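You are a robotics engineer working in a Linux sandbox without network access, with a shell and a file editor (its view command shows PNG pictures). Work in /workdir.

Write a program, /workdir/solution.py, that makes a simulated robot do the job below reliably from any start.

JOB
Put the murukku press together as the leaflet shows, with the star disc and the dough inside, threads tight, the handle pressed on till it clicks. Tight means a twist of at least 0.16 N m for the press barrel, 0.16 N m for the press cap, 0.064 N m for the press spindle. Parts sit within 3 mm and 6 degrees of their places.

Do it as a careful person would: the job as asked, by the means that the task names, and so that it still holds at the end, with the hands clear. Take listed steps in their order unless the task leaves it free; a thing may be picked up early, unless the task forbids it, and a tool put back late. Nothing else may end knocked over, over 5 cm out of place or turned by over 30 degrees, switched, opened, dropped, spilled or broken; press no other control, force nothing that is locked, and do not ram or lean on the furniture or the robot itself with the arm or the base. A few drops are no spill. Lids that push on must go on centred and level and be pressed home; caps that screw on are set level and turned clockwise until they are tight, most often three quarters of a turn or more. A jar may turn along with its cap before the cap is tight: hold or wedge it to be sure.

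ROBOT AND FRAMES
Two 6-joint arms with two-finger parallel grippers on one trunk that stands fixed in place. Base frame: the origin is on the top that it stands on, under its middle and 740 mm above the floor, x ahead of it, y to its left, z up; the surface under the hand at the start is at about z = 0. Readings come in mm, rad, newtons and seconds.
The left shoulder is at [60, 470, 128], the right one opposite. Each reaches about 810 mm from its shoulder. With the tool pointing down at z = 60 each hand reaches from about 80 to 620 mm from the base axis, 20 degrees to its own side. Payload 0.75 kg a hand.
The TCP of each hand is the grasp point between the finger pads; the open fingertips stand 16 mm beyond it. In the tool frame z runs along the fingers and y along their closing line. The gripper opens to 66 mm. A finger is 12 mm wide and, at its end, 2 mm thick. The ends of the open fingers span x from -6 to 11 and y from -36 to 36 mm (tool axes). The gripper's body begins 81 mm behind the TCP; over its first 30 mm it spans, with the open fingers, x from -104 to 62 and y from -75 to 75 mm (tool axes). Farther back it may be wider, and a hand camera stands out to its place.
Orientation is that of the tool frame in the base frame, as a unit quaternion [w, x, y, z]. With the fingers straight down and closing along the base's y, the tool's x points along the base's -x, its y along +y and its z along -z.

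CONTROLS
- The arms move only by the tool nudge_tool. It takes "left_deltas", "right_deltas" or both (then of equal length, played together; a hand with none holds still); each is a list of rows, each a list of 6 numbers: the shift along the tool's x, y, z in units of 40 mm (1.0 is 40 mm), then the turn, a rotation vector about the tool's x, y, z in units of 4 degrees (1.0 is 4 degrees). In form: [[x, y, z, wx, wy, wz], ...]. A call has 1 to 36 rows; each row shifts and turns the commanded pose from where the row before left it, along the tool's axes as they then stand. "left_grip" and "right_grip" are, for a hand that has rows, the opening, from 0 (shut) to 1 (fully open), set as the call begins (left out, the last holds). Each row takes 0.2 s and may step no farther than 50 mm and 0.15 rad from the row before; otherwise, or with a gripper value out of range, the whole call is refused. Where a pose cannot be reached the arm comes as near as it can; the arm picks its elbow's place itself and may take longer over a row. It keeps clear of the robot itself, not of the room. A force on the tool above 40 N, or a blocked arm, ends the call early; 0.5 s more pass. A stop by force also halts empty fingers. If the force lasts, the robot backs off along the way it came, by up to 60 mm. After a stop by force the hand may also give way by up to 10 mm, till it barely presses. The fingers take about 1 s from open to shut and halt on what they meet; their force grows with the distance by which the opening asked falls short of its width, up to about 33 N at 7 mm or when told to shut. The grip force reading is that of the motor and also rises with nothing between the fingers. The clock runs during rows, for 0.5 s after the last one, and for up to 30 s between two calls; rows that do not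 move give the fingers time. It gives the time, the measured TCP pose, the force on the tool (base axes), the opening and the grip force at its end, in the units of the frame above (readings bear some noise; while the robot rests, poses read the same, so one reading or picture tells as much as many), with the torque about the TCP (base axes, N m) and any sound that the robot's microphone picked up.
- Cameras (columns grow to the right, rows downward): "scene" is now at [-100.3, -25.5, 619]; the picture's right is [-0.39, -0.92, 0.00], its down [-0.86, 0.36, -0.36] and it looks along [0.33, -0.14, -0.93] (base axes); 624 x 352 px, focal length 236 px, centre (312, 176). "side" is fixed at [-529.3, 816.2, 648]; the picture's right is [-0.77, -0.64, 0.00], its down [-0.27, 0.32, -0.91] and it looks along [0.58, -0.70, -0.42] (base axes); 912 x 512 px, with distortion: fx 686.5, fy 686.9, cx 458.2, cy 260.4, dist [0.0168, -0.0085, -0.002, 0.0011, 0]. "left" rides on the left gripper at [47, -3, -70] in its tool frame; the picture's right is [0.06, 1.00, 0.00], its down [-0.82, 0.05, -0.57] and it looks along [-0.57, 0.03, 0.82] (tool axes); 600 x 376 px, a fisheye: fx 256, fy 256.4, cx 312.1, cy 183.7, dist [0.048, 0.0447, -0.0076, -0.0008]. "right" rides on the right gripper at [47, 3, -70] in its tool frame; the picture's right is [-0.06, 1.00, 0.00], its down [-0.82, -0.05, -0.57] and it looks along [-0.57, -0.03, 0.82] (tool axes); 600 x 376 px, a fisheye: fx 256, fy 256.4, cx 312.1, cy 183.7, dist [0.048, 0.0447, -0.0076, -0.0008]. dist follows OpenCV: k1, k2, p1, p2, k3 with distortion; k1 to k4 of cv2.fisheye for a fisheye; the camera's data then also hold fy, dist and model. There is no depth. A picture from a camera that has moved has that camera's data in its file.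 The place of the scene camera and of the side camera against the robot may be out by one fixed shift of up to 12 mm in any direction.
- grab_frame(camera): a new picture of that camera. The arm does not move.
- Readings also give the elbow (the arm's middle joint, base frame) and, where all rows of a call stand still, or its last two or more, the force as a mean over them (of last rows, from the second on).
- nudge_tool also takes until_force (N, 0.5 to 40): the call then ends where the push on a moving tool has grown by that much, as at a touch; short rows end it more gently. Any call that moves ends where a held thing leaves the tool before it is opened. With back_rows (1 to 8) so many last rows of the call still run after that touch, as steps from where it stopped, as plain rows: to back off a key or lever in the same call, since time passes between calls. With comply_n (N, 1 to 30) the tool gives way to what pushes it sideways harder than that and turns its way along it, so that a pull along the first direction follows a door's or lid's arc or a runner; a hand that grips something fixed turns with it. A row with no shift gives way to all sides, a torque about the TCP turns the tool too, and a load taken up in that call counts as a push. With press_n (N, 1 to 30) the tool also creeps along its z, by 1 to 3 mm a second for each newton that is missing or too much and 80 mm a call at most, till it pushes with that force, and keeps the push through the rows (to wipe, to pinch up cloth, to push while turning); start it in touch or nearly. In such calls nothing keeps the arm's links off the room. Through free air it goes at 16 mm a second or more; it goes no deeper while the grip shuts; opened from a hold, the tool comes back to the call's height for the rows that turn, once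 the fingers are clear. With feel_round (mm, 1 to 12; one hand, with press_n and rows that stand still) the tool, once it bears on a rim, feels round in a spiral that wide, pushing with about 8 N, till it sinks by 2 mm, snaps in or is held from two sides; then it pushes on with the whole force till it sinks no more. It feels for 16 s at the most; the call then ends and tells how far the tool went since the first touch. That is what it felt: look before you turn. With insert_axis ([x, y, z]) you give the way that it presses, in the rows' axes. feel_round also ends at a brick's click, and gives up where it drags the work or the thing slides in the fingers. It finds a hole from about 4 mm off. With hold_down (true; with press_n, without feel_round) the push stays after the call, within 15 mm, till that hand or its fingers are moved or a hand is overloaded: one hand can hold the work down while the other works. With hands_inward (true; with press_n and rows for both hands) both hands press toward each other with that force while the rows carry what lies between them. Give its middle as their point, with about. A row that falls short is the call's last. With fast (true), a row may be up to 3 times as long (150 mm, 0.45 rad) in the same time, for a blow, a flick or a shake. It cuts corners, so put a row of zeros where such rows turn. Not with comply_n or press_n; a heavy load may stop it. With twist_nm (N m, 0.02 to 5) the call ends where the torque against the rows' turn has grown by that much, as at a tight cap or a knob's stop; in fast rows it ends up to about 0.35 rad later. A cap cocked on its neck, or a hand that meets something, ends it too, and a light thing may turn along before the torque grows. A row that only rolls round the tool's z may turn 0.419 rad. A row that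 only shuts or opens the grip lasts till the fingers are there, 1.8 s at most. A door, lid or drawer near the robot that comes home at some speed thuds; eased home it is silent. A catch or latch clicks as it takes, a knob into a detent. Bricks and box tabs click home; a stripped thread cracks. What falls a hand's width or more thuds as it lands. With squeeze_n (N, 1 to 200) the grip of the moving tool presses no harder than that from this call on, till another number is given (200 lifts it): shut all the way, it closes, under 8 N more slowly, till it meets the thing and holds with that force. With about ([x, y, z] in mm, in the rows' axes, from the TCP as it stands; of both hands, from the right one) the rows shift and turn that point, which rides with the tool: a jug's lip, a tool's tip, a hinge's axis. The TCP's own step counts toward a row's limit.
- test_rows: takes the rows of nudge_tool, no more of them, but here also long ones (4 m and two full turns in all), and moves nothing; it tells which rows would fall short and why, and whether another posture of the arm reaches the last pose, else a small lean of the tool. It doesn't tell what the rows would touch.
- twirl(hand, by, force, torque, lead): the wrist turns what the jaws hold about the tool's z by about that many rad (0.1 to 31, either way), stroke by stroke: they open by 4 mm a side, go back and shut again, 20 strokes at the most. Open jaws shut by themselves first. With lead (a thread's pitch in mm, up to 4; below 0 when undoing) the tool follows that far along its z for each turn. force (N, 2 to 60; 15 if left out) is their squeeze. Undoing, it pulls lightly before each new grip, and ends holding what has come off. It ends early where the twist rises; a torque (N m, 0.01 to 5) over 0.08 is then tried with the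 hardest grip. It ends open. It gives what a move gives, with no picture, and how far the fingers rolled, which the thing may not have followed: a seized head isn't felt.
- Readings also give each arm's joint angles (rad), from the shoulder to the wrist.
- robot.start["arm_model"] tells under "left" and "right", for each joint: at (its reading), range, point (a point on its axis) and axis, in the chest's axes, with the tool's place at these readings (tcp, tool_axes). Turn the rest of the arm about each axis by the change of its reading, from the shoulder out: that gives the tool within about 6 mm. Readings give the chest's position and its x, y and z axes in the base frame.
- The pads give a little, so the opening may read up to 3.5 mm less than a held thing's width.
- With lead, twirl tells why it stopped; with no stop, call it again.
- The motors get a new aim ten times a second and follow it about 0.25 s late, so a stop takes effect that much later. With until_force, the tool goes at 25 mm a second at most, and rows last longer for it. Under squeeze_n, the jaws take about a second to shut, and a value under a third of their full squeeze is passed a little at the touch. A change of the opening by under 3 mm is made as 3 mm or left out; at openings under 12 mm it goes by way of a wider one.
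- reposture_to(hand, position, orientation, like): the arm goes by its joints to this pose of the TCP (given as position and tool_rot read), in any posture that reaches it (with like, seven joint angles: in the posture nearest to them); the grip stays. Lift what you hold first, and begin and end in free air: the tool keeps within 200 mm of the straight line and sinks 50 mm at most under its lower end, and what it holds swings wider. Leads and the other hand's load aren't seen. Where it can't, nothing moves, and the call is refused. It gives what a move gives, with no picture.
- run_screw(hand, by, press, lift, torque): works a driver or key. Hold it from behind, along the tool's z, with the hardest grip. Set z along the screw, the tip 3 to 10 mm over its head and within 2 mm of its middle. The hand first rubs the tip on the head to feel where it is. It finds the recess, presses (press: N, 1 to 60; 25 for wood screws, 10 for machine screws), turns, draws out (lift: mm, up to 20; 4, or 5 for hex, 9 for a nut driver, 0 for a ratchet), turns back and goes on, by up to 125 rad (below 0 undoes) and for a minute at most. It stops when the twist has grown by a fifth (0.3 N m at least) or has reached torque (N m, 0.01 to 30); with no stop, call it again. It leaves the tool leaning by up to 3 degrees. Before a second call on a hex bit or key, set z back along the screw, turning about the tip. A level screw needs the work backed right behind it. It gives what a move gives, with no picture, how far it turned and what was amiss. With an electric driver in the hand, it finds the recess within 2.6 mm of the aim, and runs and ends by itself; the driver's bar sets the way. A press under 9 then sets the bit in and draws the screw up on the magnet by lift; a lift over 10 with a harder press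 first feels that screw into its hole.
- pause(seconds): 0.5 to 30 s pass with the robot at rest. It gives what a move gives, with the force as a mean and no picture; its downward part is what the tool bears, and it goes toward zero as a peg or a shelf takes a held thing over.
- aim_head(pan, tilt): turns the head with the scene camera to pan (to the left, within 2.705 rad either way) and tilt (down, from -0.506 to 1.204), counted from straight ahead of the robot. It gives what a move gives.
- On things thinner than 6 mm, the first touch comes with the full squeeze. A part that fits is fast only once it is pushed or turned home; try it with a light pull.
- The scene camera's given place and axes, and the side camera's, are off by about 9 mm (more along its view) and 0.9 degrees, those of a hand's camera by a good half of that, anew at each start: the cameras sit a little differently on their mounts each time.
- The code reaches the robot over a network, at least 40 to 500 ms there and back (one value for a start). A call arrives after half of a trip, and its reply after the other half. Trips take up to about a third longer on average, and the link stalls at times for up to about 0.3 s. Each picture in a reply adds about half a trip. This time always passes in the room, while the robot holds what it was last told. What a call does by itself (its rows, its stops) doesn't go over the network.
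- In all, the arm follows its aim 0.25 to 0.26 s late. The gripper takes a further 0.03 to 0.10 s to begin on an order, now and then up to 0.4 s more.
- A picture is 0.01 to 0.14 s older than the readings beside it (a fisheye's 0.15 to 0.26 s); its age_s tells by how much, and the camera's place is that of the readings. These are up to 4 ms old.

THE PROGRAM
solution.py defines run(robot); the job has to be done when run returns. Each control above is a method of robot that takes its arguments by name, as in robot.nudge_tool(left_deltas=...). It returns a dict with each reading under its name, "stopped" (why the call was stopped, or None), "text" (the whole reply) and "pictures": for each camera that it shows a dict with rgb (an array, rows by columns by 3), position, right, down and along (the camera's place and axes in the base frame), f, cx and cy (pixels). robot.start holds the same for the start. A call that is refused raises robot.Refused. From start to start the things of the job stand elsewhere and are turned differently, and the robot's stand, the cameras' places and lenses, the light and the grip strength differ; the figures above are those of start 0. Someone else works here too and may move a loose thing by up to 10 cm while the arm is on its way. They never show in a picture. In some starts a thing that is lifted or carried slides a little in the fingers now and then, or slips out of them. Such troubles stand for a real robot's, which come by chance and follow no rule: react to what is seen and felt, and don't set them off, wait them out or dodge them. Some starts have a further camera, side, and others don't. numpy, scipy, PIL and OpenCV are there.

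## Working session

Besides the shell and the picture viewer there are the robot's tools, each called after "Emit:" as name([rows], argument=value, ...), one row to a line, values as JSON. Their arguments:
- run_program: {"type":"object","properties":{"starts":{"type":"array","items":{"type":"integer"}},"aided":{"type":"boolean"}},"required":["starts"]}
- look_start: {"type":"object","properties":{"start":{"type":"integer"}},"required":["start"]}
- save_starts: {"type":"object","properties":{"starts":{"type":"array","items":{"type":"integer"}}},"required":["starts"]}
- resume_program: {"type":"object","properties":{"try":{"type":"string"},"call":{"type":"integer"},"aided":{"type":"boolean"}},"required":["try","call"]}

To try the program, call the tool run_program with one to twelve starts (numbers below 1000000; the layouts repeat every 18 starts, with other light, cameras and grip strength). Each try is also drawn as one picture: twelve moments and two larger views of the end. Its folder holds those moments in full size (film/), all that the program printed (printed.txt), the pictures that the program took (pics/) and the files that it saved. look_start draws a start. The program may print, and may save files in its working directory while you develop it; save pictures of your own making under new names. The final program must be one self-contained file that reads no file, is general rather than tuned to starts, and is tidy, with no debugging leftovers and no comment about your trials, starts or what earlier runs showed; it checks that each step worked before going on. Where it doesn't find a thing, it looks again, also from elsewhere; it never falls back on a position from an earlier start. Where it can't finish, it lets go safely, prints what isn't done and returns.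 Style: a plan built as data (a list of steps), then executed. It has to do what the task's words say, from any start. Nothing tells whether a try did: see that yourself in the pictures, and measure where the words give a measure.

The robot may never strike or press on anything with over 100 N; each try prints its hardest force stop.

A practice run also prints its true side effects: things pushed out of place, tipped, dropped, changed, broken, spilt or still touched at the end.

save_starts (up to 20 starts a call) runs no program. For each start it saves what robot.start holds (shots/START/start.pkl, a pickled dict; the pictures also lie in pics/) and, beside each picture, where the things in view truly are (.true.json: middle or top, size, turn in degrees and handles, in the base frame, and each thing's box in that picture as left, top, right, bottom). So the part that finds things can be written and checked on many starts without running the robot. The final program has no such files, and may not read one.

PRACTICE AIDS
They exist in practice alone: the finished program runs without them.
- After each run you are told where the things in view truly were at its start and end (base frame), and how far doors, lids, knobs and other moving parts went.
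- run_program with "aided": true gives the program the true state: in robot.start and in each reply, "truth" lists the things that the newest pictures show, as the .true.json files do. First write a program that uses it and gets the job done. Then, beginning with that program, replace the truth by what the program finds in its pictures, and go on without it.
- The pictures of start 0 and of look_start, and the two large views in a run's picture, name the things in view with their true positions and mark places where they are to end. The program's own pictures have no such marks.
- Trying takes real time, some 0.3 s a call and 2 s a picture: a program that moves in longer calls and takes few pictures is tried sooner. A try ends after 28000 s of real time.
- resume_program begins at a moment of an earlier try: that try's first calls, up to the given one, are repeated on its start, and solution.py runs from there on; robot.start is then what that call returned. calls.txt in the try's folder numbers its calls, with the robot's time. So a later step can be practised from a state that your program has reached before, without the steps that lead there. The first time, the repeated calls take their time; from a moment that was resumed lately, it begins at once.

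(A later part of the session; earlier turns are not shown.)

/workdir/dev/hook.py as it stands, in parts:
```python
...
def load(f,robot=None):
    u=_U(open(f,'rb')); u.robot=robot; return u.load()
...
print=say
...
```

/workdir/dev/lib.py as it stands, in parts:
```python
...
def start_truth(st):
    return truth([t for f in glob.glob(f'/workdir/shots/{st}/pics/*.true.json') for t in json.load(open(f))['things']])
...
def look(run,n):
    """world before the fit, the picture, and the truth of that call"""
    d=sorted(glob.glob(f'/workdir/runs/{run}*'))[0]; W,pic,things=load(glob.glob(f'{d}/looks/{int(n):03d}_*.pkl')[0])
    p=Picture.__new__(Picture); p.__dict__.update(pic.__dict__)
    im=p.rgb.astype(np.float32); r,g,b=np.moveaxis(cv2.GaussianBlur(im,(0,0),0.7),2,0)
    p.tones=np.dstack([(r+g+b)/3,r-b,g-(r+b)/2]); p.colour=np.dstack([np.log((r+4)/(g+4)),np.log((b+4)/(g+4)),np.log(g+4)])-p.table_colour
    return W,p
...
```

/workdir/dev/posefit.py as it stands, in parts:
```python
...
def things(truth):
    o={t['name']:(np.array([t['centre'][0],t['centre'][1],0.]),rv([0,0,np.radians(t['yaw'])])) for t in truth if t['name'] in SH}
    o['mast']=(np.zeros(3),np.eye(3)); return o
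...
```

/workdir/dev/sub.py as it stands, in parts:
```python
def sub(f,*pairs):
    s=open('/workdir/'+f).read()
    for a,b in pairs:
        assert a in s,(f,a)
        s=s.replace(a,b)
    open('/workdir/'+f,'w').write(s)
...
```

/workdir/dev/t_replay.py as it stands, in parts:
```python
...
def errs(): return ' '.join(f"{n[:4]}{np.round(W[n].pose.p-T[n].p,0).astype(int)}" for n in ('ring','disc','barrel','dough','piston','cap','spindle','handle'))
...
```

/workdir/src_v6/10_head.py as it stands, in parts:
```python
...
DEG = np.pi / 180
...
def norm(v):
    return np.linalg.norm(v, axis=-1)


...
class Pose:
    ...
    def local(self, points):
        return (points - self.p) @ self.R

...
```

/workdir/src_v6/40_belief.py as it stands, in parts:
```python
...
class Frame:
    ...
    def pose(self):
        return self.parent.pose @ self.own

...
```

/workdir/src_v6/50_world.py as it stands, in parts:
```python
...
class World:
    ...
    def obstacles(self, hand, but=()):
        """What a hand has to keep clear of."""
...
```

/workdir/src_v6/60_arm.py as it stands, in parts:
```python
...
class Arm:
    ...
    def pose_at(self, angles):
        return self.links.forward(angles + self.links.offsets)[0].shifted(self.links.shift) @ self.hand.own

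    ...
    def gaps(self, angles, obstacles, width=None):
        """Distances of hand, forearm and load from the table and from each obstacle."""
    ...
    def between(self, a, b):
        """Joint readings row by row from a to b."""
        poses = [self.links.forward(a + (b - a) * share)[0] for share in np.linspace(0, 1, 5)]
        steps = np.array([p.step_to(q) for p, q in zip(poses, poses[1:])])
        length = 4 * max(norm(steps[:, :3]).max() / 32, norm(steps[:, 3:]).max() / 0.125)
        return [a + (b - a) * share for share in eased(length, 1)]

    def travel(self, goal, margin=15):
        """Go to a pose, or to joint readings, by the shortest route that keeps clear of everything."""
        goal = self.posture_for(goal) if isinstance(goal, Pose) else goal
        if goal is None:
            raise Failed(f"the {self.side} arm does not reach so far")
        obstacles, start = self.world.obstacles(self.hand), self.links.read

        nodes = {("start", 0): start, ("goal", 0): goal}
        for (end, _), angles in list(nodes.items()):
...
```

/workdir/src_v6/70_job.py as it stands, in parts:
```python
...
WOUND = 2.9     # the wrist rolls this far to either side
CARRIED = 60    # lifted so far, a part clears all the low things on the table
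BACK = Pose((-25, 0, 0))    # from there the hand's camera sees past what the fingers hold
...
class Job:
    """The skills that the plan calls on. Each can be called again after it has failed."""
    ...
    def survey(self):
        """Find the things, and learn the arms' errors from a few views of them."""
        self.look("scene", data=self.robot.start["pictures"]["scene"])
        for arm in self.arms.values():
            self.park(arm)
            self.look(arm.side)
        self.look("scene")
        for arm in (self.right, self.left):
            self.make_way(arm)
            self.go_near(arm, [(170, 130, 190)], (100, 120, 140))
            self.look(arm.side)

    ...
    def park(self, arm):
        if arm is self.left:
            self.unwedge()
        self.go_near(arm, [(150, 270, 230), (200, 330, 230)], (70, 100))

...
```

```bash
cd /workdir && cat dev/hook.py dev/lib.py && cat runs/042_start61/printed.txt | head -30 && ls runs/042_start61 shots/61 shots/61/pics
```

```text
import io as _io, os as _os, pickle as _pk, time as _time, traceback as _tb, builtins as _bi
_TN={'press foot ring':'ring','star disc':'disc','roll of dough':'dough','press piston':'piston','press barrel':'barrel','press cap':'cap','press spindle':'spindle','press handle':'handle','steel saucer':'saucer','spindle holder':'spindle holder','disc holder':'disc holder'}
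np.set_printoptions(precision=1,suppress=True,linewidth=200)
class _P(_pk.Pickler):
    def persistent_id(s,o):
        if isinstance(o,type) and globals().get(o.__name__) is o: return ('c',o.__name__)
        if isinstance(o,Squashed): return ('q',float(o.scale[1]))
        if isinstance(o,Toppled): return ('t',next((k,toppled(k).index(o)) for k in LANDINGS if o.solids is SHAPES[k].solids))
        if isinstance(o,Shape): return ('s',next((k for k,v in SHAPES.items() if v is o),None))
        if isinstance(o,Sight): return ('s',None)
        if isinstance(o,Recorder): return ('r',0)
class _U(_pk.Unpickler):
    def persistent_load(s,i): return globals()[i[1]] if i[0]=='c' else SHAPES.get(i[1]) if i[0]=='s' else Squashed(SHAPES['dough'],i[1]) if i[0]=='q' else (toppled(i[1])[0] if isinstance(i[1],str) else toppled(i[1][0])[i[1][1]]) if i[0]=='t' else s.robot
def dump(o,f):
    with open(f,'wb') as h: _P(h).dump(o)
def load(f,robot=None):
    u=_U(open(f,'rb')); u.robot=robot; return u.load()
class Recorder:
    def __init__(s,robot): s.real=robot; s.start=robot.start; s.Refused=robot.Refused; s.n=0; s.t=0; s.truth={}; s.log=open('calls.log','w'); s.note(robot.start); s.calls=[]
    def note(s,r):
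        T=r.get('truth') or []
        for t in (T['things'] if isinstance(T,dict) else T):
            if t['name'] in _TN: s.truth[_TN[t['name']]]=(s.n,t)
    def __getattr__(s,name):
        def f(**k):
            try: r=getattr(s.real,name)(**k)
            except s.Refused as e: s.log.write(f'REFUSED {name} {e}\n'); raise
            s.n+=1; s.note(r); a={kk:(len(v) if 'deltas' in kk else np.round(v,2).tolist() if isinstance(v,(list,float)) else v) for kk,v in k.items()}
            h=k.get('hand') or ('left' if 'left_deltas' in k else 'right'); s.t=r.get('time_s') or s.t
            keep={kk:v for kk,v in r.items() if kk not in('pictures','text','truth')}; s.calls.append((s.n,name,k,keep))
            known=('time_s','chest','head pan','left_','right_','left joints','right joints')
            extra=' | '.join(l for l in r['text'].split('\n') if l and not l.startswith(known)) if name!='grab_frame' else ''
            if name!='grab_frame':
                s.log.write(f"{s.n} {name[:5]} {str(a).replace('_deltas','').replace(chr(39),'')} t={r.get('time_s')} "+' '.join(f"{kk[0]}={r.get(h+'_'+kk)}".replace(', ',',') for kk in ('position','force','torque','width','gripper_force') if h+'_'+kk in r)+f" {extra}\n"); s.log.flush()
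            return r
        return f
REC=None
_SIGHTS={}; _MATCH={}
_ee=Sight.edge_evidence
def _ee2(self,reach): _SIGHTS[self.thing.name]=self; return _ee(self,reach)
Sight.edge_evidence=_ee2
_se=Sight.search
def _se2(self,c):
    r=_se(self,c); _MATCH.setdefault(self.thing.name,[]).append((r[1],self.coverage)); return r
Sight.search=_se2
def _short(n): return n[:4]+'H'*('holder' in n)
_update=World.update
def _logged_update(self,picture,sought=()):
    if REC is None: return _update(self,picture,sought)
    _os.makedirs('looks',exist_ok=True); name=f'looks/{REC.n:03d}_{picture.camera}'
    maps,picture.maps=picture.maps,{}
    t,c=picture.tones,picture.colour; picture.tones=picture.colour=None
    dump((self,picture,[t.name for t in sought]),name+'.pkl'); picture.maps,picture.tones,picture.colour=maps,t,c
    _SIGHTS.clear(); _MATCH.clear(); was={t:t.own for t in self.known()}
    cam=self.camera(picture); before=cam.pose; found=_update(self,picture,sought); d=before.step_to(cam.pose)
    im=cv2.resize((255*(picture.rgb[...,::-1]/255.)**.8).astype(np.uint8),None,fx=2,fy=2,interpolation=cv2.INTER_CUBIC)
    o=[]
    for t in found:
        s=_SIGHTS[t.name]
        for u in picture.project((cam.pose.inv()@t.pose)@s.X): cv2.circle(im,tuple(int(v) for v in np.round(u*2+.5)),1,(0,255,0),-1)
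        n,T=REC.truth.get(t.name,(-1,None)); e=''
        if n==REC.n and 'holder' not in t.name and t.name!='saucer': e='['+','.join(f'{v:.1f}' for v in t.pose@(T['size'][2]/2*EZ)-T['centre'])+']'
        mv=was[t].step_to(t.own); big=norm(mv[:3])>4 or norm(mv[3:])>3*DEG
        o.append(f"{_short(t.name)}:{s.fitting:.2f}{e}"+(f"MOVED{mv[:3].round().astype(int).tolist()}{(mv[3:]/DEG).round().astype(int).tolist()}".replace(' ','') if big else ''))
    cv2.imwrite(name+'.jpg',im)
    miss=[f"{_short(n)}(m{m[-1][0]:.2f},c{m[-1][1]:.1f}{',f%.2f'%_SIGHTS[n].fitting if n in _SIGHTS else ''}){'!'*self[n].missed}" for n,m in _MATCH.items() if n in self.things and self[n] not in found]
    REC.log.write(f"   LOOK {name[6:]} d={norm(d[:3]):.1f}/{norm(d[3:])/DEG:.1f} {' '.join(o)}{' MISS '+' '.join(miss) if miss else ''}\n"); REC.log.flush()
    return found
World.update=_logged_update
def note(*a):
    REC.log.write(f'>>> @{REC.n} '+' '.join(map(str,a))+'\n'); REC.log.flush()
def say(*a):
    _bi.print(f'@{REC.n}',*[x if 'Traceback' in str(x) or 'File' in str(x) else str(x)[:90] for x in a]); note(*a)
print=say
def ty(*names): return ' '.join(f"{n[:4]}@{REC.truth[n][0]} {[int(v) for v in REC.truth[n][1]['centre'][:2]]} yaw{REC.truth[n][1]['yaw']:.0f} z{REC.truth[n][1]['foot_top_z'][0]:.0f} t{REC.truth[n][1]['tilt']}" for n in names if n in REC.truth)
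def _traced(name):
    f=getattr(Job,name)
    def g(self,*a,**k):
        r=f(self,*a,**k); W=self.world
        t=next((W[x] if isinstance(x,str) else x for x in a if isinstance(x,(str,Thing))),None)
        e=f"{t.name} est{self.in_press(t).p} t{t.pose.tilt/DEG:.1f} y{self.in_press(t).yaw/DEG:.0f} turned={self.turned.get(t,0):.2f}" if t else ''
        note(name,e,'|',ty(*dict.fromkeys([t.name if t else 'ring','ring']))); return r
    setattr(Job,name,g)
for _n in ('make_room','pick_up','examine','fetch','bring','inspect','set_on','grip_in_press','stroke','tighten','press_home','take_off'):
    _traced(_n)
_so=Job.star_offset
def _so2(self,p):
    r=_so(self,p); note('star',round(r,2)); return r
Job.star_offset=_so2
_do=Job.dough_offset
def _do2(self):
    r=_do(self); T=REC.truth; note('DOUGH',r[:2],'%.1f'%norm(r),'true',(np.array(T['dough'][1]['centre'])-T['barrel'][1]['centre'])[:2] if T else ''); return r
Job.dough_offset=_do2
_carry_out=carry_out
def carry_out(job,title,*a):
    pics,job.pictures=job.pictures,{}; dump((job,[s[0] for s in PLAN].index(title)),f'state_{REC.n}.pkl'); job.pictures=pics; note('STEP',title,f't={REC.t} cpu={_time.process_time():.0f}')
    return _carry_out(job,title,*a)
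_run=run
RESUME=None
def run(robot):
    global REC
    REC=robot=Recorder(robot)
    try:
        if RESUME:
            job,first=load(RESUME,robot); REC.n=int(RESUME.split('_')[-1][:-4])
            for step in PLAN[first:]:
                if not carry_out(job,*step): job.give_up(); say('GAVE UP'); break
        else: _run(robot)
        note('END',f't={REC.t} cpu={_time.process_time():.0f}')
    except Exception:
        say(_tb.format_exc()[-700:])
    finally:
        _pk.dump(REC.calls,open('calls.pkl','wb'))
import glob,sys,pickle,json,time
for _f in sorted(glob.glob('/workdir/src/*.py')): exec(compile(open(_f).read(),_f,'exec'))
np.set_printoptions(precision=2,suppress=True,linewidth=170)
TN={'press foot ring':'ring','star disc':'disc','roll of dough':'dough','press piston':'piston','press barrel':'barrel','press cap':'cap','press spindle':'spindle','press handle':'handle','steel saucer':'saucer','spindle holder':'spindle holder','disc holder':'disc holder','murukku press leaflet':'leaflet'}
def truth(T):
    o={}
    for t in T:
        if t['name'] in TN:
            n=TN[t['name']]; p=np.array([*t['centre'][:2],t['foot_top_z'][0]]); y=t['yaw']*DEG
            if n=='leaflet': y+=np.pi/2; p=p-82*heading(y)
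            o[n]=upright(p,y)
    return o
def start_truth(st):
    return truth([t for f in glob.glob(f'/workdir/shots/{st}/pics/*.true.json') for t in json.load(open(f))['things']])
def draw(W,pic,sights=None,scale=2,patches=False):
    im=cv2.resize((255*(pic.rgb[...,::-1]/255.)**.75).astype(np.uint8),None,fx=scale,fy=scale,interpolation=cv2.INTER_CUBIC)
    for s in (W.sights if sights is None else sights):
        v=s.camera.pose.inv()@s.thing.pose
        for u in pic.project(v@s.X): cv2.circle(im,tuple(np.round((u+.5)*scale-.5).astype(int)),1,(0,255,0),-1)
        if patches:
            for k,(m,p) in enumerate(s.patches):
                for u in pic.project(v@p): cv2.circle(im,tuple(np.round((u+.5)*scale-.5).astype(int)),1,[(0,0,255),(255,0,255),(255,255,0),(0,255,255)][k%4],-1)
    return im
_h=open('/workdir/dev/hook.py').read(); exec(_h[:_h.index('REC=None')])
def look(run,n):
    """world before the fit, the picture, and the truth of that call"""
    d=sorted(glob.glob(f'/workdir/runs/{run}*'))[0]; W,pic,things=load(glob.glob(f'{d}/looks/{int(n):03d}_*.pkl')[0])
    p=Picture.__new__(Picture); p.__dict__.update(pic.__dict__)
    im=p.rgb.astype(np.float32); r,g,b=np.moveaxis(cv2.GaussianBlur(im,(0,0),0.7),2,0)
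    p.tones=np.dstack([(r+g+b)/3,r-b,g-(r+b)/2]); p.colour=np.dstack([np.log((r+4)/(g+4)),np.log((b+4)/(g+4)),np.log(g+4)])-p.table_colour
    return W,p
def looks(run):
    d=sorted(glob.glob(f'/workdir/runs/{run}*'))[0]; return sorted((int(f.split('/')[-1].split('_')[0]),f.split('_')[-1][:-4]) for f in glob.glob(d+'/looks/*.pkl'))
def polar(W,pic,pose,z,r0,r1,ppm=20):
    """plane z of a thing, unwrapped; the angle begins at the side away from the camera"""
    cam=W.camera(pic).pose; e=pose.local(cam.p); a=np.arctan2(e[1],e[0])+np.pi+np.linspace(0,2*np.pi,720)
    r=np.arange(r0,r1,1/ppm)[:,None]; X=np.stack([r*np.cos(a),r*np.sin(a),0*r*a+z],-1)
    im=pic.sample(pic.rgb[...,::-1].copy(),pic.project(cam.local(pose@X)),cv2.INTER_CUBIC).copy()
    for k in range(int(np.ceil(r0)),int(r1)+1):
        y=int((k-r0)*ppm); im[y:y+1,::12]=(0,255,0); cv2.putText(im,str(k),(2,y+4),0,.35,(0,255,255),1)
    return im
Thing.fallen=False

class _Robot:
    start=None
def job_at(run,n):
    W,p=look(run,n); j=Job.__new__(Job); j.world=W; j.robot=_Robot(); j.arms={s:Arm(j.robot,W,s) for s in SIDE}
    j.left,j.right,j.ring=j.arms['left'],j.arms['right'],W['ring']; j.wedged=None; j.turned={}; j.origins={}; j.pictures={p.camera:p}
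    return j
@2 find the parts: no clear way for the right hand to [ 150. -270.  230.]
@3 find the parts: no clear way for the right hand to [ 200. -330.  230.]
@4 find the parts: no clear way for the right hand to [ 150. -270.  230.]
@5 find the parts: no clear way for the right hand to [ 200. -330.  230.]
@6 find the parts: no clear way for the right hand to [ 150. -270.  230.]
@7 find the parts: no clear way for the right hand to [ 200. -330.  230.]
@8 find the parts: no clear way for the right hand to [ 150. -270.  230.]
@9 find the parts: no clear way for the right hand to [ 200. -330.  230.]
@10 find the parts: no clear way for the right hand to [ 150. -270.  230.]
@11 find the parts: no clear way for the right hand to [ 200. -330.  230.]
@11 Not done: find the parts; stand the ring where both hands reach it; lay the star disc into the ring;
runs/042_start61:
calls.log
calls.pkl
calls.txt
film
film.png
looks
pics
printed.txt
solution.py
state_0.pkl

shots/61:
pics
start.pkl

shots/61/pics:
000_left.json
000_left.png
000_left.true.json
000_right.json
000_right.png
000_right.true.json
000_scene.json
000_scene.png
000_scene.true.json
000_side.json
000_side.png
000_side.true.json
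```

View /workdir/shots/61/pics/000_scene.png

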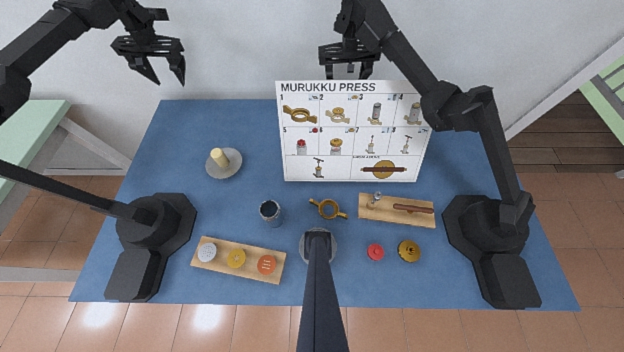

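```bash
cd /workdir && cat > dev/t_first.py <<'EOF'
"""first moves of the survey on the saved starts, without a robot"""
import sys,os
exec(open('/workdir/dev/lib.py').read())
class R:
    class Refused(Exception): pass
def mock(job,log):
    for arm in job.arms.values():
        def drive(path,free=True,arm=arm,**o):
            obst=job.world.obstacles(arm.hand)
            g=[arm.gaps(a,obst).min() for a in path]
            log.append((arm.side[0],len(path),round(arm.gaps(arm.links.read,obst).min()),round(min(g))))
            arm.links.read=path[-1]
        arm.drive=drive
starts=[int(a) for a in sys.argv[1:]] or sorted(int(d) for d in os.listdir('/workdir/shots') if d.isdigit())
for st in starts:
    r=R(); r.start=pickle.load(open(f'/workdir/shots/{st}/start.pkl','rb'))
    t0=time.process_time(); job=Job(r); log=[]; mock(job,log); W=job.world
    job.look('scene',data=r.start['pictures']['scene'])
    T=start_truth(st); errs=[]
    for n,t in W.things.items():
        if t.base is None: errs.append(n+':none')
        elif n in T and norm((t.pose.p-T[n].p)[:2])>25: errs.append(f'{n}:{norm((t.pose.p-T[n].p)[:2]):.0f}')
    p0=[a.hand.pose.p.round().astype(int).tolist() for a in job.arms.values()]
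    try:
        for arm in job.arms.values(): job.park(arm)
        res='ok'
    except Failed as e: res='FAIL '+str(e)
    print(st,st%18,p0,res,log,errs,f'{time.process_time()-t0:.1f}s',flush=True)
EOF
OMP_NUM_THREADS=1 python3 dev/t_first.py 2>&1 | tee /tmp/first.txt
```

```text
0 0 [[365, 204, 210], [318, -151, 210]] ok [('l', 17, 37, 38), ('r', 17, 40, 40)] ['leaflet:30'] 6.6s
1 1 [[339, 98, 209], [332, -115, 247]] ok [('l', 17, 40, 40), ('r', 17, 40, 40)] [] 6.4s
2 2 [[344, 73, 209], [375, -181, 210]] ok [('l', 17, 36, 38), ('r', 17, 34, 36)] [] 6.5s
3 3 [[381, 171, 210], [264, -116, 271]] ok [('l', 17, 40, 40), ('r', 17, 40, 40)] ['leaflet:39'] 6.4s
4 4 [[325, 138, 254], [273, -92, 258]] ok [('l', 17, 40, 40), ('r', 17, 40, 40)] [] 6.5s
5 5 [[307, 285, 335], [286, -28, 256]] ok [('l', 17, 40, 40), ('r', 19, 40, 40)] [] 6.3s
6 6 [[391, 389, 257], [286, -4, 208]] ok [('l', 17, 25, 25), ('r', 19, 40, 40)] [] 6.9s
7 7 [[399, 316, 211], [284, -47, 209]] ok [('l', 17, 40, 40), ('r', 17, 18, 20)] ['leaflet:28'] 6.8s
8 8 [[338, 247, 260], [346, -54, 209]] ok [('l', 17, 40, 40), ('r', 18, 40, 40)] ['leaflet:35'] 6.7s
9 9 [[306, 178, 267], [346, -59, 209]] ok [('l', 17, 40, 40), ('r', 17, 40, 40)] [] 6.6s
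10 10 [[286, 407, 332], [394, -470, 202]] ok [('l', 17, 40, 40), ('r', 20, 40, 40)] [] 6.4s
11 11 [[329, 128, 210], [306, -177, 277]] ok [('l', 17, 40, 40), ('r', 17, 40, 40)] [] 6.3s
12 12 [[367, 332, 283], [287, 2, 208]] ok [('l', 17, 40, 40), ('r', 20, 40, 40)] [] 6.5s
13 13 [[345, 464, 253], [394, -470, 202]] ok [('l', 17, 40, 40), ('r', 20, 40, 40)] [] 6.3s
14 14 [[327, 441, 235], [394, -470, 202]] ok [('l', 17, 40, 40), ('r', 20, 40, 40)] ['leaflet:34'] 6.3s
15 15 [[312, 484, 236], [395, -470, 202]] ok [('l', 17, 40, 40), ('r', 20, 40, 40)] [] 6.0s
16 16 [[296, 194, 262], [341, -81, 209]] ok [('l', 17, 40, 40), ('r', 17, 40, 40)] [] 6.6s
17 17 [[395, 442, 288], [394, -470, 202]] ok [('l', 19, 40, 40), ('r', 20, 40, 40)] [] 6.2s
61 7 [[403, 408, 234], [409, -72, 208]] FAIL no clear way for the right hand to [ 150. -270.  230.] [('l', 19, 40, 40)] [] 6.3s
79 7 [[325, 341, 244], [283, -49, 209]] ok [('l', 17, 40, 40), ('r', 17, 31, 33)] [] 6.2s
97 7 [[281, 216, 291], [283, -49, 284]] ok [('l', 17, 40, 40), ('r', 19, 40, 40)] [] 6.1s
100 10 [[316, 362, 305], [394, -470, 202]] ok [('l', 17, 40, 40), ('r', 20, 40, 40)] ['leaflet:34'] 6.1s
101 11 [[372, 190, 211], [332, -115, 209]] ok [('l', 17, 40, 40), ('r', 17, 40, 40)] [] 6.2s
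102 12 [[330, 257, 211], [347, -49, 208]] ok [('l', 17, 40, 40), ('r', 18, 37, 39)] ['cap:25', 'handle:25', 'leaflet:34'] 6.8s
103 13 [[274, 382, 301], [287, 13, 207]] ok [('l', 17, 40, 40), ('r', 22, 40, 40)] ['dough:28', 'saucer:26', 'disc holder:25'] 6.9s
104 14 [[311, 437, 309], [394, -470, 202]] ok [('l', 17, 40, 40), ('r', 20, 40, 40)] [] 6.3s
105 15 [[344, 431, 256], [395, -470, 202]] ok [('l', 17, 40, 40), ('r', 20, 40, 40)] [] 6.2s
106 16 [[303, 184, 250], [325, -135, 239]] ok [('l', 17, 40, 40), ('r', 17, 40, 40)] [] 6.6s
107 17 [[294, 358, 292], [394, -470, 202]] ok [('l', 17, 40, 40), ('r', 20, 40, 40)] [] 6.2s
108 0 [[375, 183, 209], [375, -180, 210]] ok [('l', 17, 36, 37), ('r', 17, 37, 38)] [] 6.2s
109 1 [[377, 180, 210], [324, -140, 253]] ok [('l', 17, 40, 40), ('r', 17, 40, 40)] [] 6.0s
110 2 [[332, 118, 209], [374, -183, 210]] ok [('l', 17, 34, 37), ('r', 17, 19, 21)] ['leaflet:40'] 6.3s
111 3 [[317, 158, 250], [315, -159, 210]] ok [('l', 17, 40, 40), ('r', 17, 40, 40)] [] 6.4s
112 4 [[348, 232, 239], [338, -94, 209]] ok [('l', 17, 40, 40), ('r', 17, 40, 40)] [] 6.7s
113 5 [[378, 306, 268], [346, -58, 209]] ok [('l', 17, 40, 40), ('r', 17, 40, 40)] [] 6.2s
114 6 [[315, 338, 297], [284, -32, 242]] ok [('l', 17, 40, 40), ('r', 18, 40, 40)] [] 6.2s
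115 7 [[363, 301, 211], [286, -22, 209]] ok [('l', 17, 40, 40), ('r', 17, 32, 33)] [] 6.4s
116 8 [[335, 250, 264], [339, -88, 209]] ok [('l', 17, 40, 40), ('r', 17, 40, 40)] ['leaflet:36'] 6.3s
117 9 [[393, 269, 211], [280, -63, 241]] ok [('l', 17, 40, 40), ('r', 17, 40, 40)] [] 6.5s
118 10 [[312, 435, 250], [286, 12, 209]] ok [('l', 17, 40, 40), ('r', 22, 40, 40)] ['ring:28', 'barrel:31', 'dough:42', 'spindle:28', 'handle:26', 'saucer:40', 'disc holder:26', 'spindle holder:26', 'leaflet:44'] 6.3s
119 11 [[336, 105, 210], [309, -171, 280]] ok [('l', 17, 40, 40), ('r', 17, 40, 40)] [] 6.1s
120 12 [[345, 288, 268], [348, -46, 208]] ok [('l', 17, 40, 40), ('r', 19, 40, 40)] [] 6.0s
121 13 [[286, 307, 333], [394, -470, 202]] ok [('l', 17, 40, 40), ('r', 20, 40, 40)] [] 6.2s
122 14 [[321, 490, 255], [394, -470, 202]] ok [('l', 17, 40, 40), ('r', 20, 40, 40)] [] 6.2s
123 15 [[291, 363, 337], [395, -470, 202]] ok [('l', 17, 40, 40), ('r', 20, 40, 40)] [] 6.4s
124 16 [[311, 168, 248], [329, -122, 239]] ok [('l', 17, 40, 40), ('r', 17, 40, 40)] [] 6.1s
125 17 [[365, 404, 269], [394, -470, 202]] ok [('l', 17, 40, 40), ('r', 20, 40, 40)] [] 6.5s
126 0 [[370, 194, 210], [312, -165, 239]] ok [('l', 17, 38, 38), ('r', 17, 40, 40)] ['leaflet:29'] 6.2s
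127 1 [[338, 99, 209], [359, -212, 231]] ok [('l', 17, 40, 40), ('r', 17, 40, 40)] ['leaflet:27'] 6.3s
128 2 [[345, 72, 244], [314, -161, 263]] ok [('l', 18, 40, 40), ('r', 17, 40, 40)] ['cap:28', 'handle:27', 'leaflet:33'] 6.3s
129 3 [[309, 172, 241], [367, -197, 211]] ok [('l', 17, 40, 40), ('r', 17, 40, 40)] ['handle:25', 'leaflet:30'] 6.1s
130 4 [[381, 171, 210], [338, -95, 209]] ok [('l', 17, 37, 38), ('r', 17, 40, 40)] ['leaflet:26'] 6.8s
131 5 [[319, 272, 294], [344, -69, 209]] ok [('l', 17, 40, 40), ('r', 17, 40, 40)] [] 6.3s
132 6 [[343, 327, 251], [286, -11, 208]] ok [('l', 17, 40, 40), ('r', 18, 40, 40)] ['leaflet:27'] 6.3s
133 7 [[385, 283, 211], [286, -25, 238]] ok [('l', 17, 40, 40), ('r', 18, 34, 35)] ['disc:27', 'dough:36', 'saucer:35', 'leaflet:31'] 6.2s
134 8 [[324, 264, 268], [344, -65, 209]] ok [('l', 17, 40, 40), ('r', 17, 40, 40)] ['leaflet:31'] 6.5s
135 9 [[356, 220, 239], [335, -104, 230]] ok [('l', 17, 40, 40), ('r', 17, 40, 40)] ['leaflet:30'] 6.6s
136 10 [[393, 455, 233], [395, -470, 202]] ok [('l', 20, 40, 40), ('r', 20, 40, 40)] [] 6.1s
137 11 [[322, 144, 211], [330, -121, 242]] ok [('l', 17, 40, 40), ('r', 17, 40, 40)] [] 6.4s
138 12 [[392, 317, 234], [287, 2, 208]] ok [('l', 17, 40, 40), ('r', 20, 40, 40)] [] 6.6s
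139 13 [[320, 486, 289], [394, -470, 202]] ok [('l', 17, 40, 40), ('r', 20, 40, 40)] [] 6.5s
140 14 [[318, 436, 299], [394, -470, 202]] ok [('l', 17, 40, 40), ('r', 20, 40, 40)] [] 6.2s
141 15 [[333, 466, 281], [395, -470, 202]] ok [('l', 17, 40, 40), ('r', 20, 40, 40)] ['leaflet:27'] 6.2s
142 16 [[373, 187, 210], [323, -138, 241]] ok [('l', 17, 38, 39), ('r', 17, 40, 40)] [] 6.3s
143 17 [[313, 484, 250], [394, -470, 202]] ok [('l', 17, 40, 40), ('r', 20, 40, 40)] ['leaflet:34'] 6.3s
144 0 [[307, 177, 252], [331, -119, 241]] ok [('l', 17, 40, 40), ('r', 17, 40, 40)] ['leaflet:35'] 6.6s
145 1 [[336, 108, 209], [323, -141, 247]] ok [('l', 17, 40, 40), ('r', 17, 40, 40)] ['leaflet:29'] 6.1s
146 2 [[338, 100, 209], [373, -185, 210]] ok [('l', 17, 22, 25), ('r', 17, 15, 17)] ['dough:25', 'leaflet:44'] 6.3s
147 3 [[371, 192, 210], [333, -109, 209]] ok [('l', 17, 40, 40), ('r', 17, 40, 40)] ['dough:30', 'saucer:30', 'leaflet:37'] 6.6s
148 4 [[400, 247, 210], [268, -104, 210]] ok [('l', 17, 37, 38), ('r', 17, 40, 40)] [] 6.3s
149 5 [[295, 197, 287], [347, -54, 209]] ok [('l', 17, 40, 40), ('r', 18, 40, 40)] ['ring:28', 'piston:26', 'cap:29', 'spindle:33', 'handle:37', 'spindle holder:33', 'leaflet:46'] 6.1s
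150 6 [[392, 338, 265], [351, -28, 208]] ok [('l', 17, 13, 14), ('r', 21, 19, 20)] [] 6.4s
151 7 [[286, 210, 294], [287, -5, 208]] ok [('l', 17, 40, 40), ('r', 19, 30, 31)] [] 6.1s
169 7 [[287, 209, 306], [283, -48, 210]] ok [('l', 17, 40, 40), ('r', 17, 23, 25)] ['leaflet:25'] 6.0s
187 7 [[363, 306, 256], [286, -18, 209]] ok [('l', 17, 40, 40), ('r', 18, 22, 23)] [] 6.2s
205 7 [[294, 299, 305], [408, -79, 208]] FAIL no clear way for the right hand to [ 150. -270.  230.] [('l', 17, 40, 40)] [] 6.3s
223 7 [[315, 276, 308], [284, -40, 209]] ok [('l', 17, 40, 40), ('r', 17, 12, 14)] ['leaflet:37'] 6.2s
241 7 [[301, 292, 333], [284, -39, 209]] ok [('l', 17, 40, 40), ('r', 17, 25, 27)] ['leaflet:30'] 6.2s
```

```bash
cd /workdir && cat > /tmp/a.py <<'EOF'
exec(open('/workdir/dev/t_first.py').read().split('starts=')[0])
for st in (61,205,223,150,146):
    r=R(); r.start=pickle.load(open(f'/workdir/shots/{st}/start.pkl','rb'))
    job=Job(r); W=job.world; job.look('scene',data=r.start['pictures']['scene'])
    T=[t for t in json.load(open(f'/workdir/shots/{st}/pics/000_scene.true.json'))['things'] if 'leaflet' in t['name']][0]
    print(st,{k:v for k,v in T.items() if k!='box'})
    L=W['leaflet']; print(' est',L.pose.p,L.pose.yaw/DEG,'conv',start_truth(st)['leaflet'].p)
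    for a in job.arms.values():
        ob=W.obstacles(a.hand)
        print(' ',a.side,a.hand.pose.p,a.links.read,a.gaps(a.links.read,ob).min(), 'in leaflet',L.pose.local(a.hand.pose.p))
        if a.side=='right':
            for d in (0.1,0.2,0.3,0.45):
                q=a.links.read-np.array([0,d,0,0,0,0]); print('    lift',d,a.pose_at(q).p,a.gaps(q,ob).min())
EOF
OMP_NUM_THREADS=1 python3 /tmp/a.py
```

```text
61 {'name': 'murukku press leaflet', 'centre': [304.0, -102.0, 133.0], 'size': [420.0, 193.0, 265.0], 'yaw': -90.0, 'tilt': 0, 'foot_top_z': [0.0, 265.0]}
 est [ 215.2 -117.3   -0. ] -0.007467128019360374 conv [ 222. -102.    0.]
  left [403.1 407.8 233.5] [ 0.2 -0.   1.6 -0.   1.6  0.2] 40.0 in leaflet [187.8 525.2 233.5]
  right [409.4 -72.1 208.3] [0.8 0.8 0.4 0.  2.  0.8] 7.1724260183890856 in leaflet [194.2  45.2 208.3]
    lift 0.1 [402.4 -80.1 260.8] 8.505846608928945
    lift 0.2 [391.9 -92.  311.9] 25.575574513117864
    lift 0.3 [ 378.1 -107.7  361.2] 40.0
    lift 0.45 [ 351.5 -138.   430.6] 40.0
205 {'name': 'murukku press leaflet', 'centre': [304.0, -102.0, 133.0], 'size': [420.0, 193.0, 265.0], 'yaw': -90.0, 'tilt': 0, 'foot_top_z': [0.0, 265.0]}
 est [ 214.3 -107.8    0. ] -0.009443713462230949 conv [ 222. -102.    0.]
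  left [293.7 298.8 304.6] [ 0.6 -0.2  1.5 -0.   1.8  0.6] 40.0 in leaflet [ 79.3 406.6 304.6]
  right [408.3 -79.1 208.1] [ 0.8  0.7  0.5 -0.   1.9  0.8] 6.980295963677319 in leaflet [194.   28.8 208.1]
    lift 0.1 [401.3 -87.  260. ] 7.823391521120213
    lift 0.2 [390.8 -98.8 310.5] 24.313476556983023
    lift 0.3 [ 377.1 -114.2  359.3] 40.0
    lift 0.45 [ 350.5 -144.   427.9] 40.0
223 {'name': 'murukku press leaflet', 'centre': [304.0, -102.0, 133.0], 'size': [420.0, 193.0, 265.0], 'yaw': -90.0, 'tilt': 0, 'foot_top_z': [0.0, 265.0]}
 est [187.1 -89.5   0. ] -0.0028068500918573985 conv [ 222. -102.    0.]
  left [314.6 276.5 308. ] [ 0.7 -0.1  1.4 -0.   1.8  0.6] 40.0 in leaflet [127.6 365.9 308. ]
  right [283.9 -39.7 209.2] [1.1 0.5 0.9 0.  1.7 1.1] 12.357604530324403 in leaflet [ 96.8  49.8 209.2]
    lift 0.1 [279.  -49.  257.2] 38.984488377843164
    lift 0.2 [271.9 -62.6 303.9] 40.0
    lift 0.3 [262.7 -80.2 348.9] 40.0
    lift 0.45 [ 245.2 -113.8  412. ] 40.0
150 {'name': 'murukku press leaflet', 'centre': [366.0, 98.0, 133.0], 'size': [420.0, 193.0, 265.0], 'yaw': -91.0, 'tilt': 0, 'foot_top_z': [0.0, 265.0]}
 est [261.9  96.3   0. ] -0.0009374100137148167 conv [284.   99.4   0. ]
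  left [392.  338.3 264.9] [0.4 0.  1.4 0.  1.7 0.4] 12.529236086721493 in leaflet [130.1 241.9 264.9]
  right [350.6 -27.5 208. ] [ 1.   0.8  0.4 -0.   2.   1. ] 18.562056122098785 in leaflet [  88.7 -123.9  208. ]
    lift 0.1 [344.8 -36.4 260.4] 40.0
    lift 0.2 [336.1 -49.6 311.5] 40.0
    lift 0.3 [324.7 -67.1 360.8] 40.0
    lift 0.45 [ 302.6 -100.7  430.3] 40.0
146 {'name': 'murukku press leaflet', 'centre': [406.0, -158.0, 133.0], 'size': [420.0, 193.0, 265.0], 'yaw': -82.0, 'tilt': 0, 'foot_top_z': [0.0, 265.0]}
 est [ 280.7 -167.3    0. ] 7.508742538850755 conv [ 324.8 -169.4    0. ]
  left [337.9  99.6 209.1] [ 0.9  0.4  1.1 -0.   1.7  0.9] 22.485728963612633 in leaflet [ 91.6 257.1 209.1]
  right [ 373.1 -185.2  209.9] [0.7 0.2 1.3 0.  1.6 0.7] 14.835182964144266 in leaflet [ 89.3 -29.8 209.9]
    lift 0.1 [ 365.5 -192.1  251.7] 40.0
    lift 0.2 [ 354.8 -201.8  292.3] 40.0
    lift 0.3 [ 341.2 -214.2  331.3] 40.0
    lift 0.45 [ 315.5 -237.5  385.8] 40.0
```

View /workdir/shots/61/pics/000_side.png

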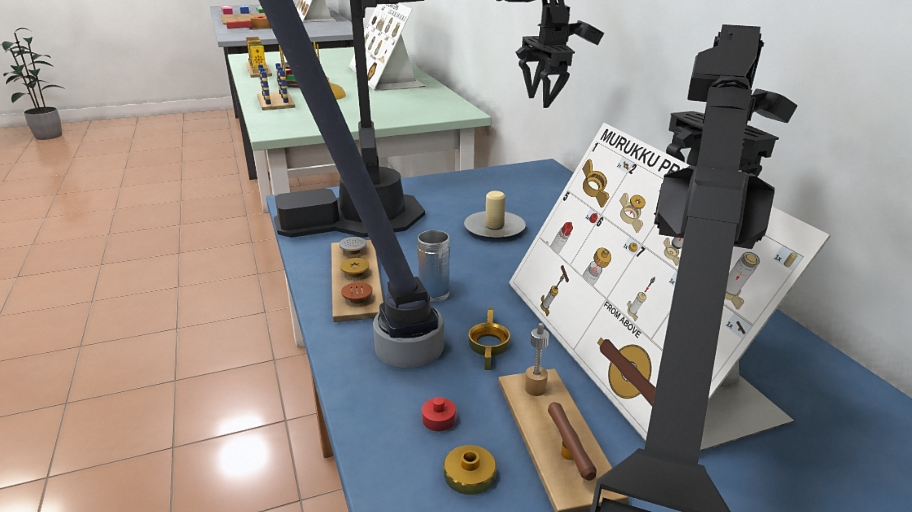

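```bash
cd /workdir && cat dev/sub.py && python3 - <<'EOF'
import sys; sys.path.insert(0,'dev')
from sub import *
sub('src/60_arm.py',('''    def travel(self, goal, margin=15):''','''    def rise_to(self, height):
        """Lift the hand by shoulder and wrist, which works even where the arm is stretched."""
        ways = [self.links.read - lift * np.array([0, 1, 0, 0, 0.7, 0]) for lift in np.arange(0, 0.45, 0.02)]
        goal = min(ways, key=lambda angles: abs(self.pose_at(angles).p[2] - height))
        self.drive(self.between(self.links.read, goal))

    def travel(self, goal, margin=15):'''))
sub('src/70_job.py',('''        for arm in self.arms.values():
            self.park(arm)
            self.look(arm.side)
        self.look("scene")''','''        for arm in self.arms.values():
            arm.rise_to(OVER_LEAFLET)
            self.park(arm)
            self.look(arm.side)
        self.look("scene")'''),
('''CARRIED = 60 ''','''OVER_LEAFLET = 330  # at this height the fingers clear the leaflet's top edge
CARRIED = 60 '''))
EOF
sed -i 's/for arm in job.arms.values(): job.park(arm)/for arm in job.arms.values(): arm.rise_to(OVER_LEAFLET); job.park(arm)/' dev/t_first.py
(OMP_NUM_THREADS=1 python3 dev/t_first.py 61 205 223 150 146 110 7 169 187 241 6 5 10 > /tmp/f1.txt 2>&1 &) ; OMP_NUM_THREADS=1 python3 dev/t_first.py 0 1 2 3 13 17 97 118 123 136 148 151 2>&1 | cut -c1-170; sleep 8; cut -c1-170 /tmp/f1.txt
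```

```text
def sub(f,*pairs):
    s=open('/workdir/'+f).read()
    for a,b in pairs:
        assert a in s,(f,a)
        s=s.replace(a,b)
    open('/workdir/'+f,'w').write(s)
def cut(f,a,b,new):
    s=open('/workdir/'+f).read(); i=s.index(a); j=s.index(b,i) if b else len(s)
    open('/workdir/'+f,'w').write(s[:i]+new+s[j:])
0 0 [[365, 204, 210], [318, -151, 210]] ok [('l', 8, 37, 40), ('l', 18, 40, 40), ('r', 8, 40, 40), ('r', 18, 40, 40)] ['leaflet:30'] 6.7s
1 1 [[339, 98, 209], [332, -115, 247]] ok [('l', 8, 40, 40), ('l', 18, 40, 40), ('r', 6, 40, 40), ('r', 17, 40, 40)] [] 6.3s
2 2 [[344, 73, 209], [375, -181, 210]] ok [('l', 8, 36, 40), ('l', 18, 40, 40), ('r', 8, 34, 35), ('r', 18, 40, 40)] [] 6.4s
3 3 [[381, 171, 210], [264, -116, 271]] ok [('l', 8, 40, 40), ('l', 18, 40, 40), ('r', 4, 40, 40), ('r', 17, 40, 40)] ['leaflet:39'] 6.4s
13 13 [[345, 464, 253], [394, -470, 202]] ok [('l', 7, 40, 40), ('l', 18, 40, 40), ('r', 9, 40, 40), ('r', 21, 40, 40)] [] 6.2s
17 17 [[395, 442, 288], [394, -470, 202]] ok [('l', 4, 40, 40), ('l', 19, 40, 40), ('r', 9, 40, 40), ('r', 21, 40, 40)] [] 6.1s
97 7 [[281, 216, 291], [283, -49, 284]] ok [('l', 4, 40, 40), ('l', 17, 40, 40), ('r', 4, 40, 40), ('r', 19, 40, 40)] [] 6.0s
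118 10 [[312, 435, 250], [286, 12, 209]] ok [('l', 7, 40, 40), ('l', 18, 40, 40), ('r', 8, 40, 40), ('r', 24, 40, 40)] ['ring:28', 'barrel:31', 'dough:42', 'spindle:28', 
123 15 [[291, 363, 337], [395, -470, 202]] ok [('l', 1, 40, 40), ('l', 17, 40, 40), ('r', 9, 40, 40), ('r', 21, 40, 40)] [] 6.3s
136 10 [[393, 455, 233], [395, -470, 202]] ok [('l', 7, 40, 40), ('l', 20, 40, 40), ('r', 9, 40, 40), ('r', 21, 40, 40)] [] 6.1s
148 4 [[400, 247, 210], [268, -104, 210]] ok [('l', 8, 37, 40), ('l', 18, 40, 40), ('r', 8, 40, 40), ('r', 18, 40, 40)] [] 6.4s
151 7 [[286, 210, 294], [287, -5, 208]] ok [('l', 4, 40, 40), ('l', 17, 40, 40), ('r', 8, 30, 32), ('r', 20, 40, 40)] [] 6.2s
61 7 [[403, 408, 234], [409, -72, 208]] ok [('l', 7, 40, 40), ('l', 19, 40, 40), ('r', 8, 7, 10), ('r', 23, 40, 40)] [] 6.4s
205 7 [[294, 299, 305], [408, -79, 208]] ok [('l', 3, 40, 40), ('l', 17, 40, 40), ('r', 8, 7, 10), ('r', 22, 40, 40)] [] 6.3s
223 7 [[315, 276, 308], [284, -40, 209]] ok [('l', 3, 40, 40), ('l', 17, 40, 40), ('r', 8, 12, 14), ('r', 17, 40, 40)] ['leaflet:37'] 6.4s
150 6 [[392, 338, 265], [351, -28, 208]] ok [('l', 5, 13, 16), ('l', 17, 40, 40), ('r', 8, 19, 20), ('r', 23, 40, 40)] [] 6.5s
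146 2 [[338, 100, 209], [373, -185, 210]] ok [('l', 8, 22, 24), ('l', 18, 40, 40), ('r', 8, 15, 17), ('r', 18, 40, 40)] ['dough:25', 'leaflet:44'] 6.3s
110 2 [[332, 118, 209], [374, -183, 210]] ok [('l', 8, 34, 36), ('l', 18, 40, 40), ('r', 8, 19, 20), ('r', 18, 40, 40)] ['leaflet:40'] 6.4s
7 7 [[399, 316, 211], [284, -47, 209]] ok [('l', 8, 40, 40), ('l', 18, 40, 40), ('r', 8, 18, 20), ('r', 17, 40, 40)] ['leaflet:28'] 6.3s
169 7 [[287, 209, 306], [283, -48, 210]] ok [('l', 3, 40, 40), ('l', 17, 40, 40), ('r', 8, 23, 25), ('r', 17, 40, 40)] ['leaflet:25'] 6.2s
187 7 [[363, 306, 256], [286, -18, 209]] ok [('l', 6, 40, 40), ('l', 17, 40, 40), ('r', 7, 22, 24), ('r', 19, 40, 40)] [] 6.2s
241 7 [[301, 292, 333], [284, -39, 209]] ok [('l', 1, 40, 40), ('l', 17, 40, 40), ('r', 8, 25, 27), ('r', 18, 40, 40)] ['leaflet:30'] 6.2s
6 6 [[391, 389, 257], [286, -4, 208]] ok [('l', 6, 25, 30), ('l', 18, 40, 40), ('r', 8, 40, 40), ('r', 20, 40, 40)] [] 6.4s
5 5 [[307, 285, 335], [286, -28, 256]] ok [('l', 1, 40, 40), ('l', 17, 40, 40), ('r', 5, 40, 40), ('r', 20, 40, 40)] [] 6.0s
10 10 [[286, 407, 332], [394, -470, 202]] ok [('l', 1, 40, 40), ('l', 17, 40, 40), ('r', 9, 40, 40), ('r', 21, 40, 40)] [] 6.4s
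```

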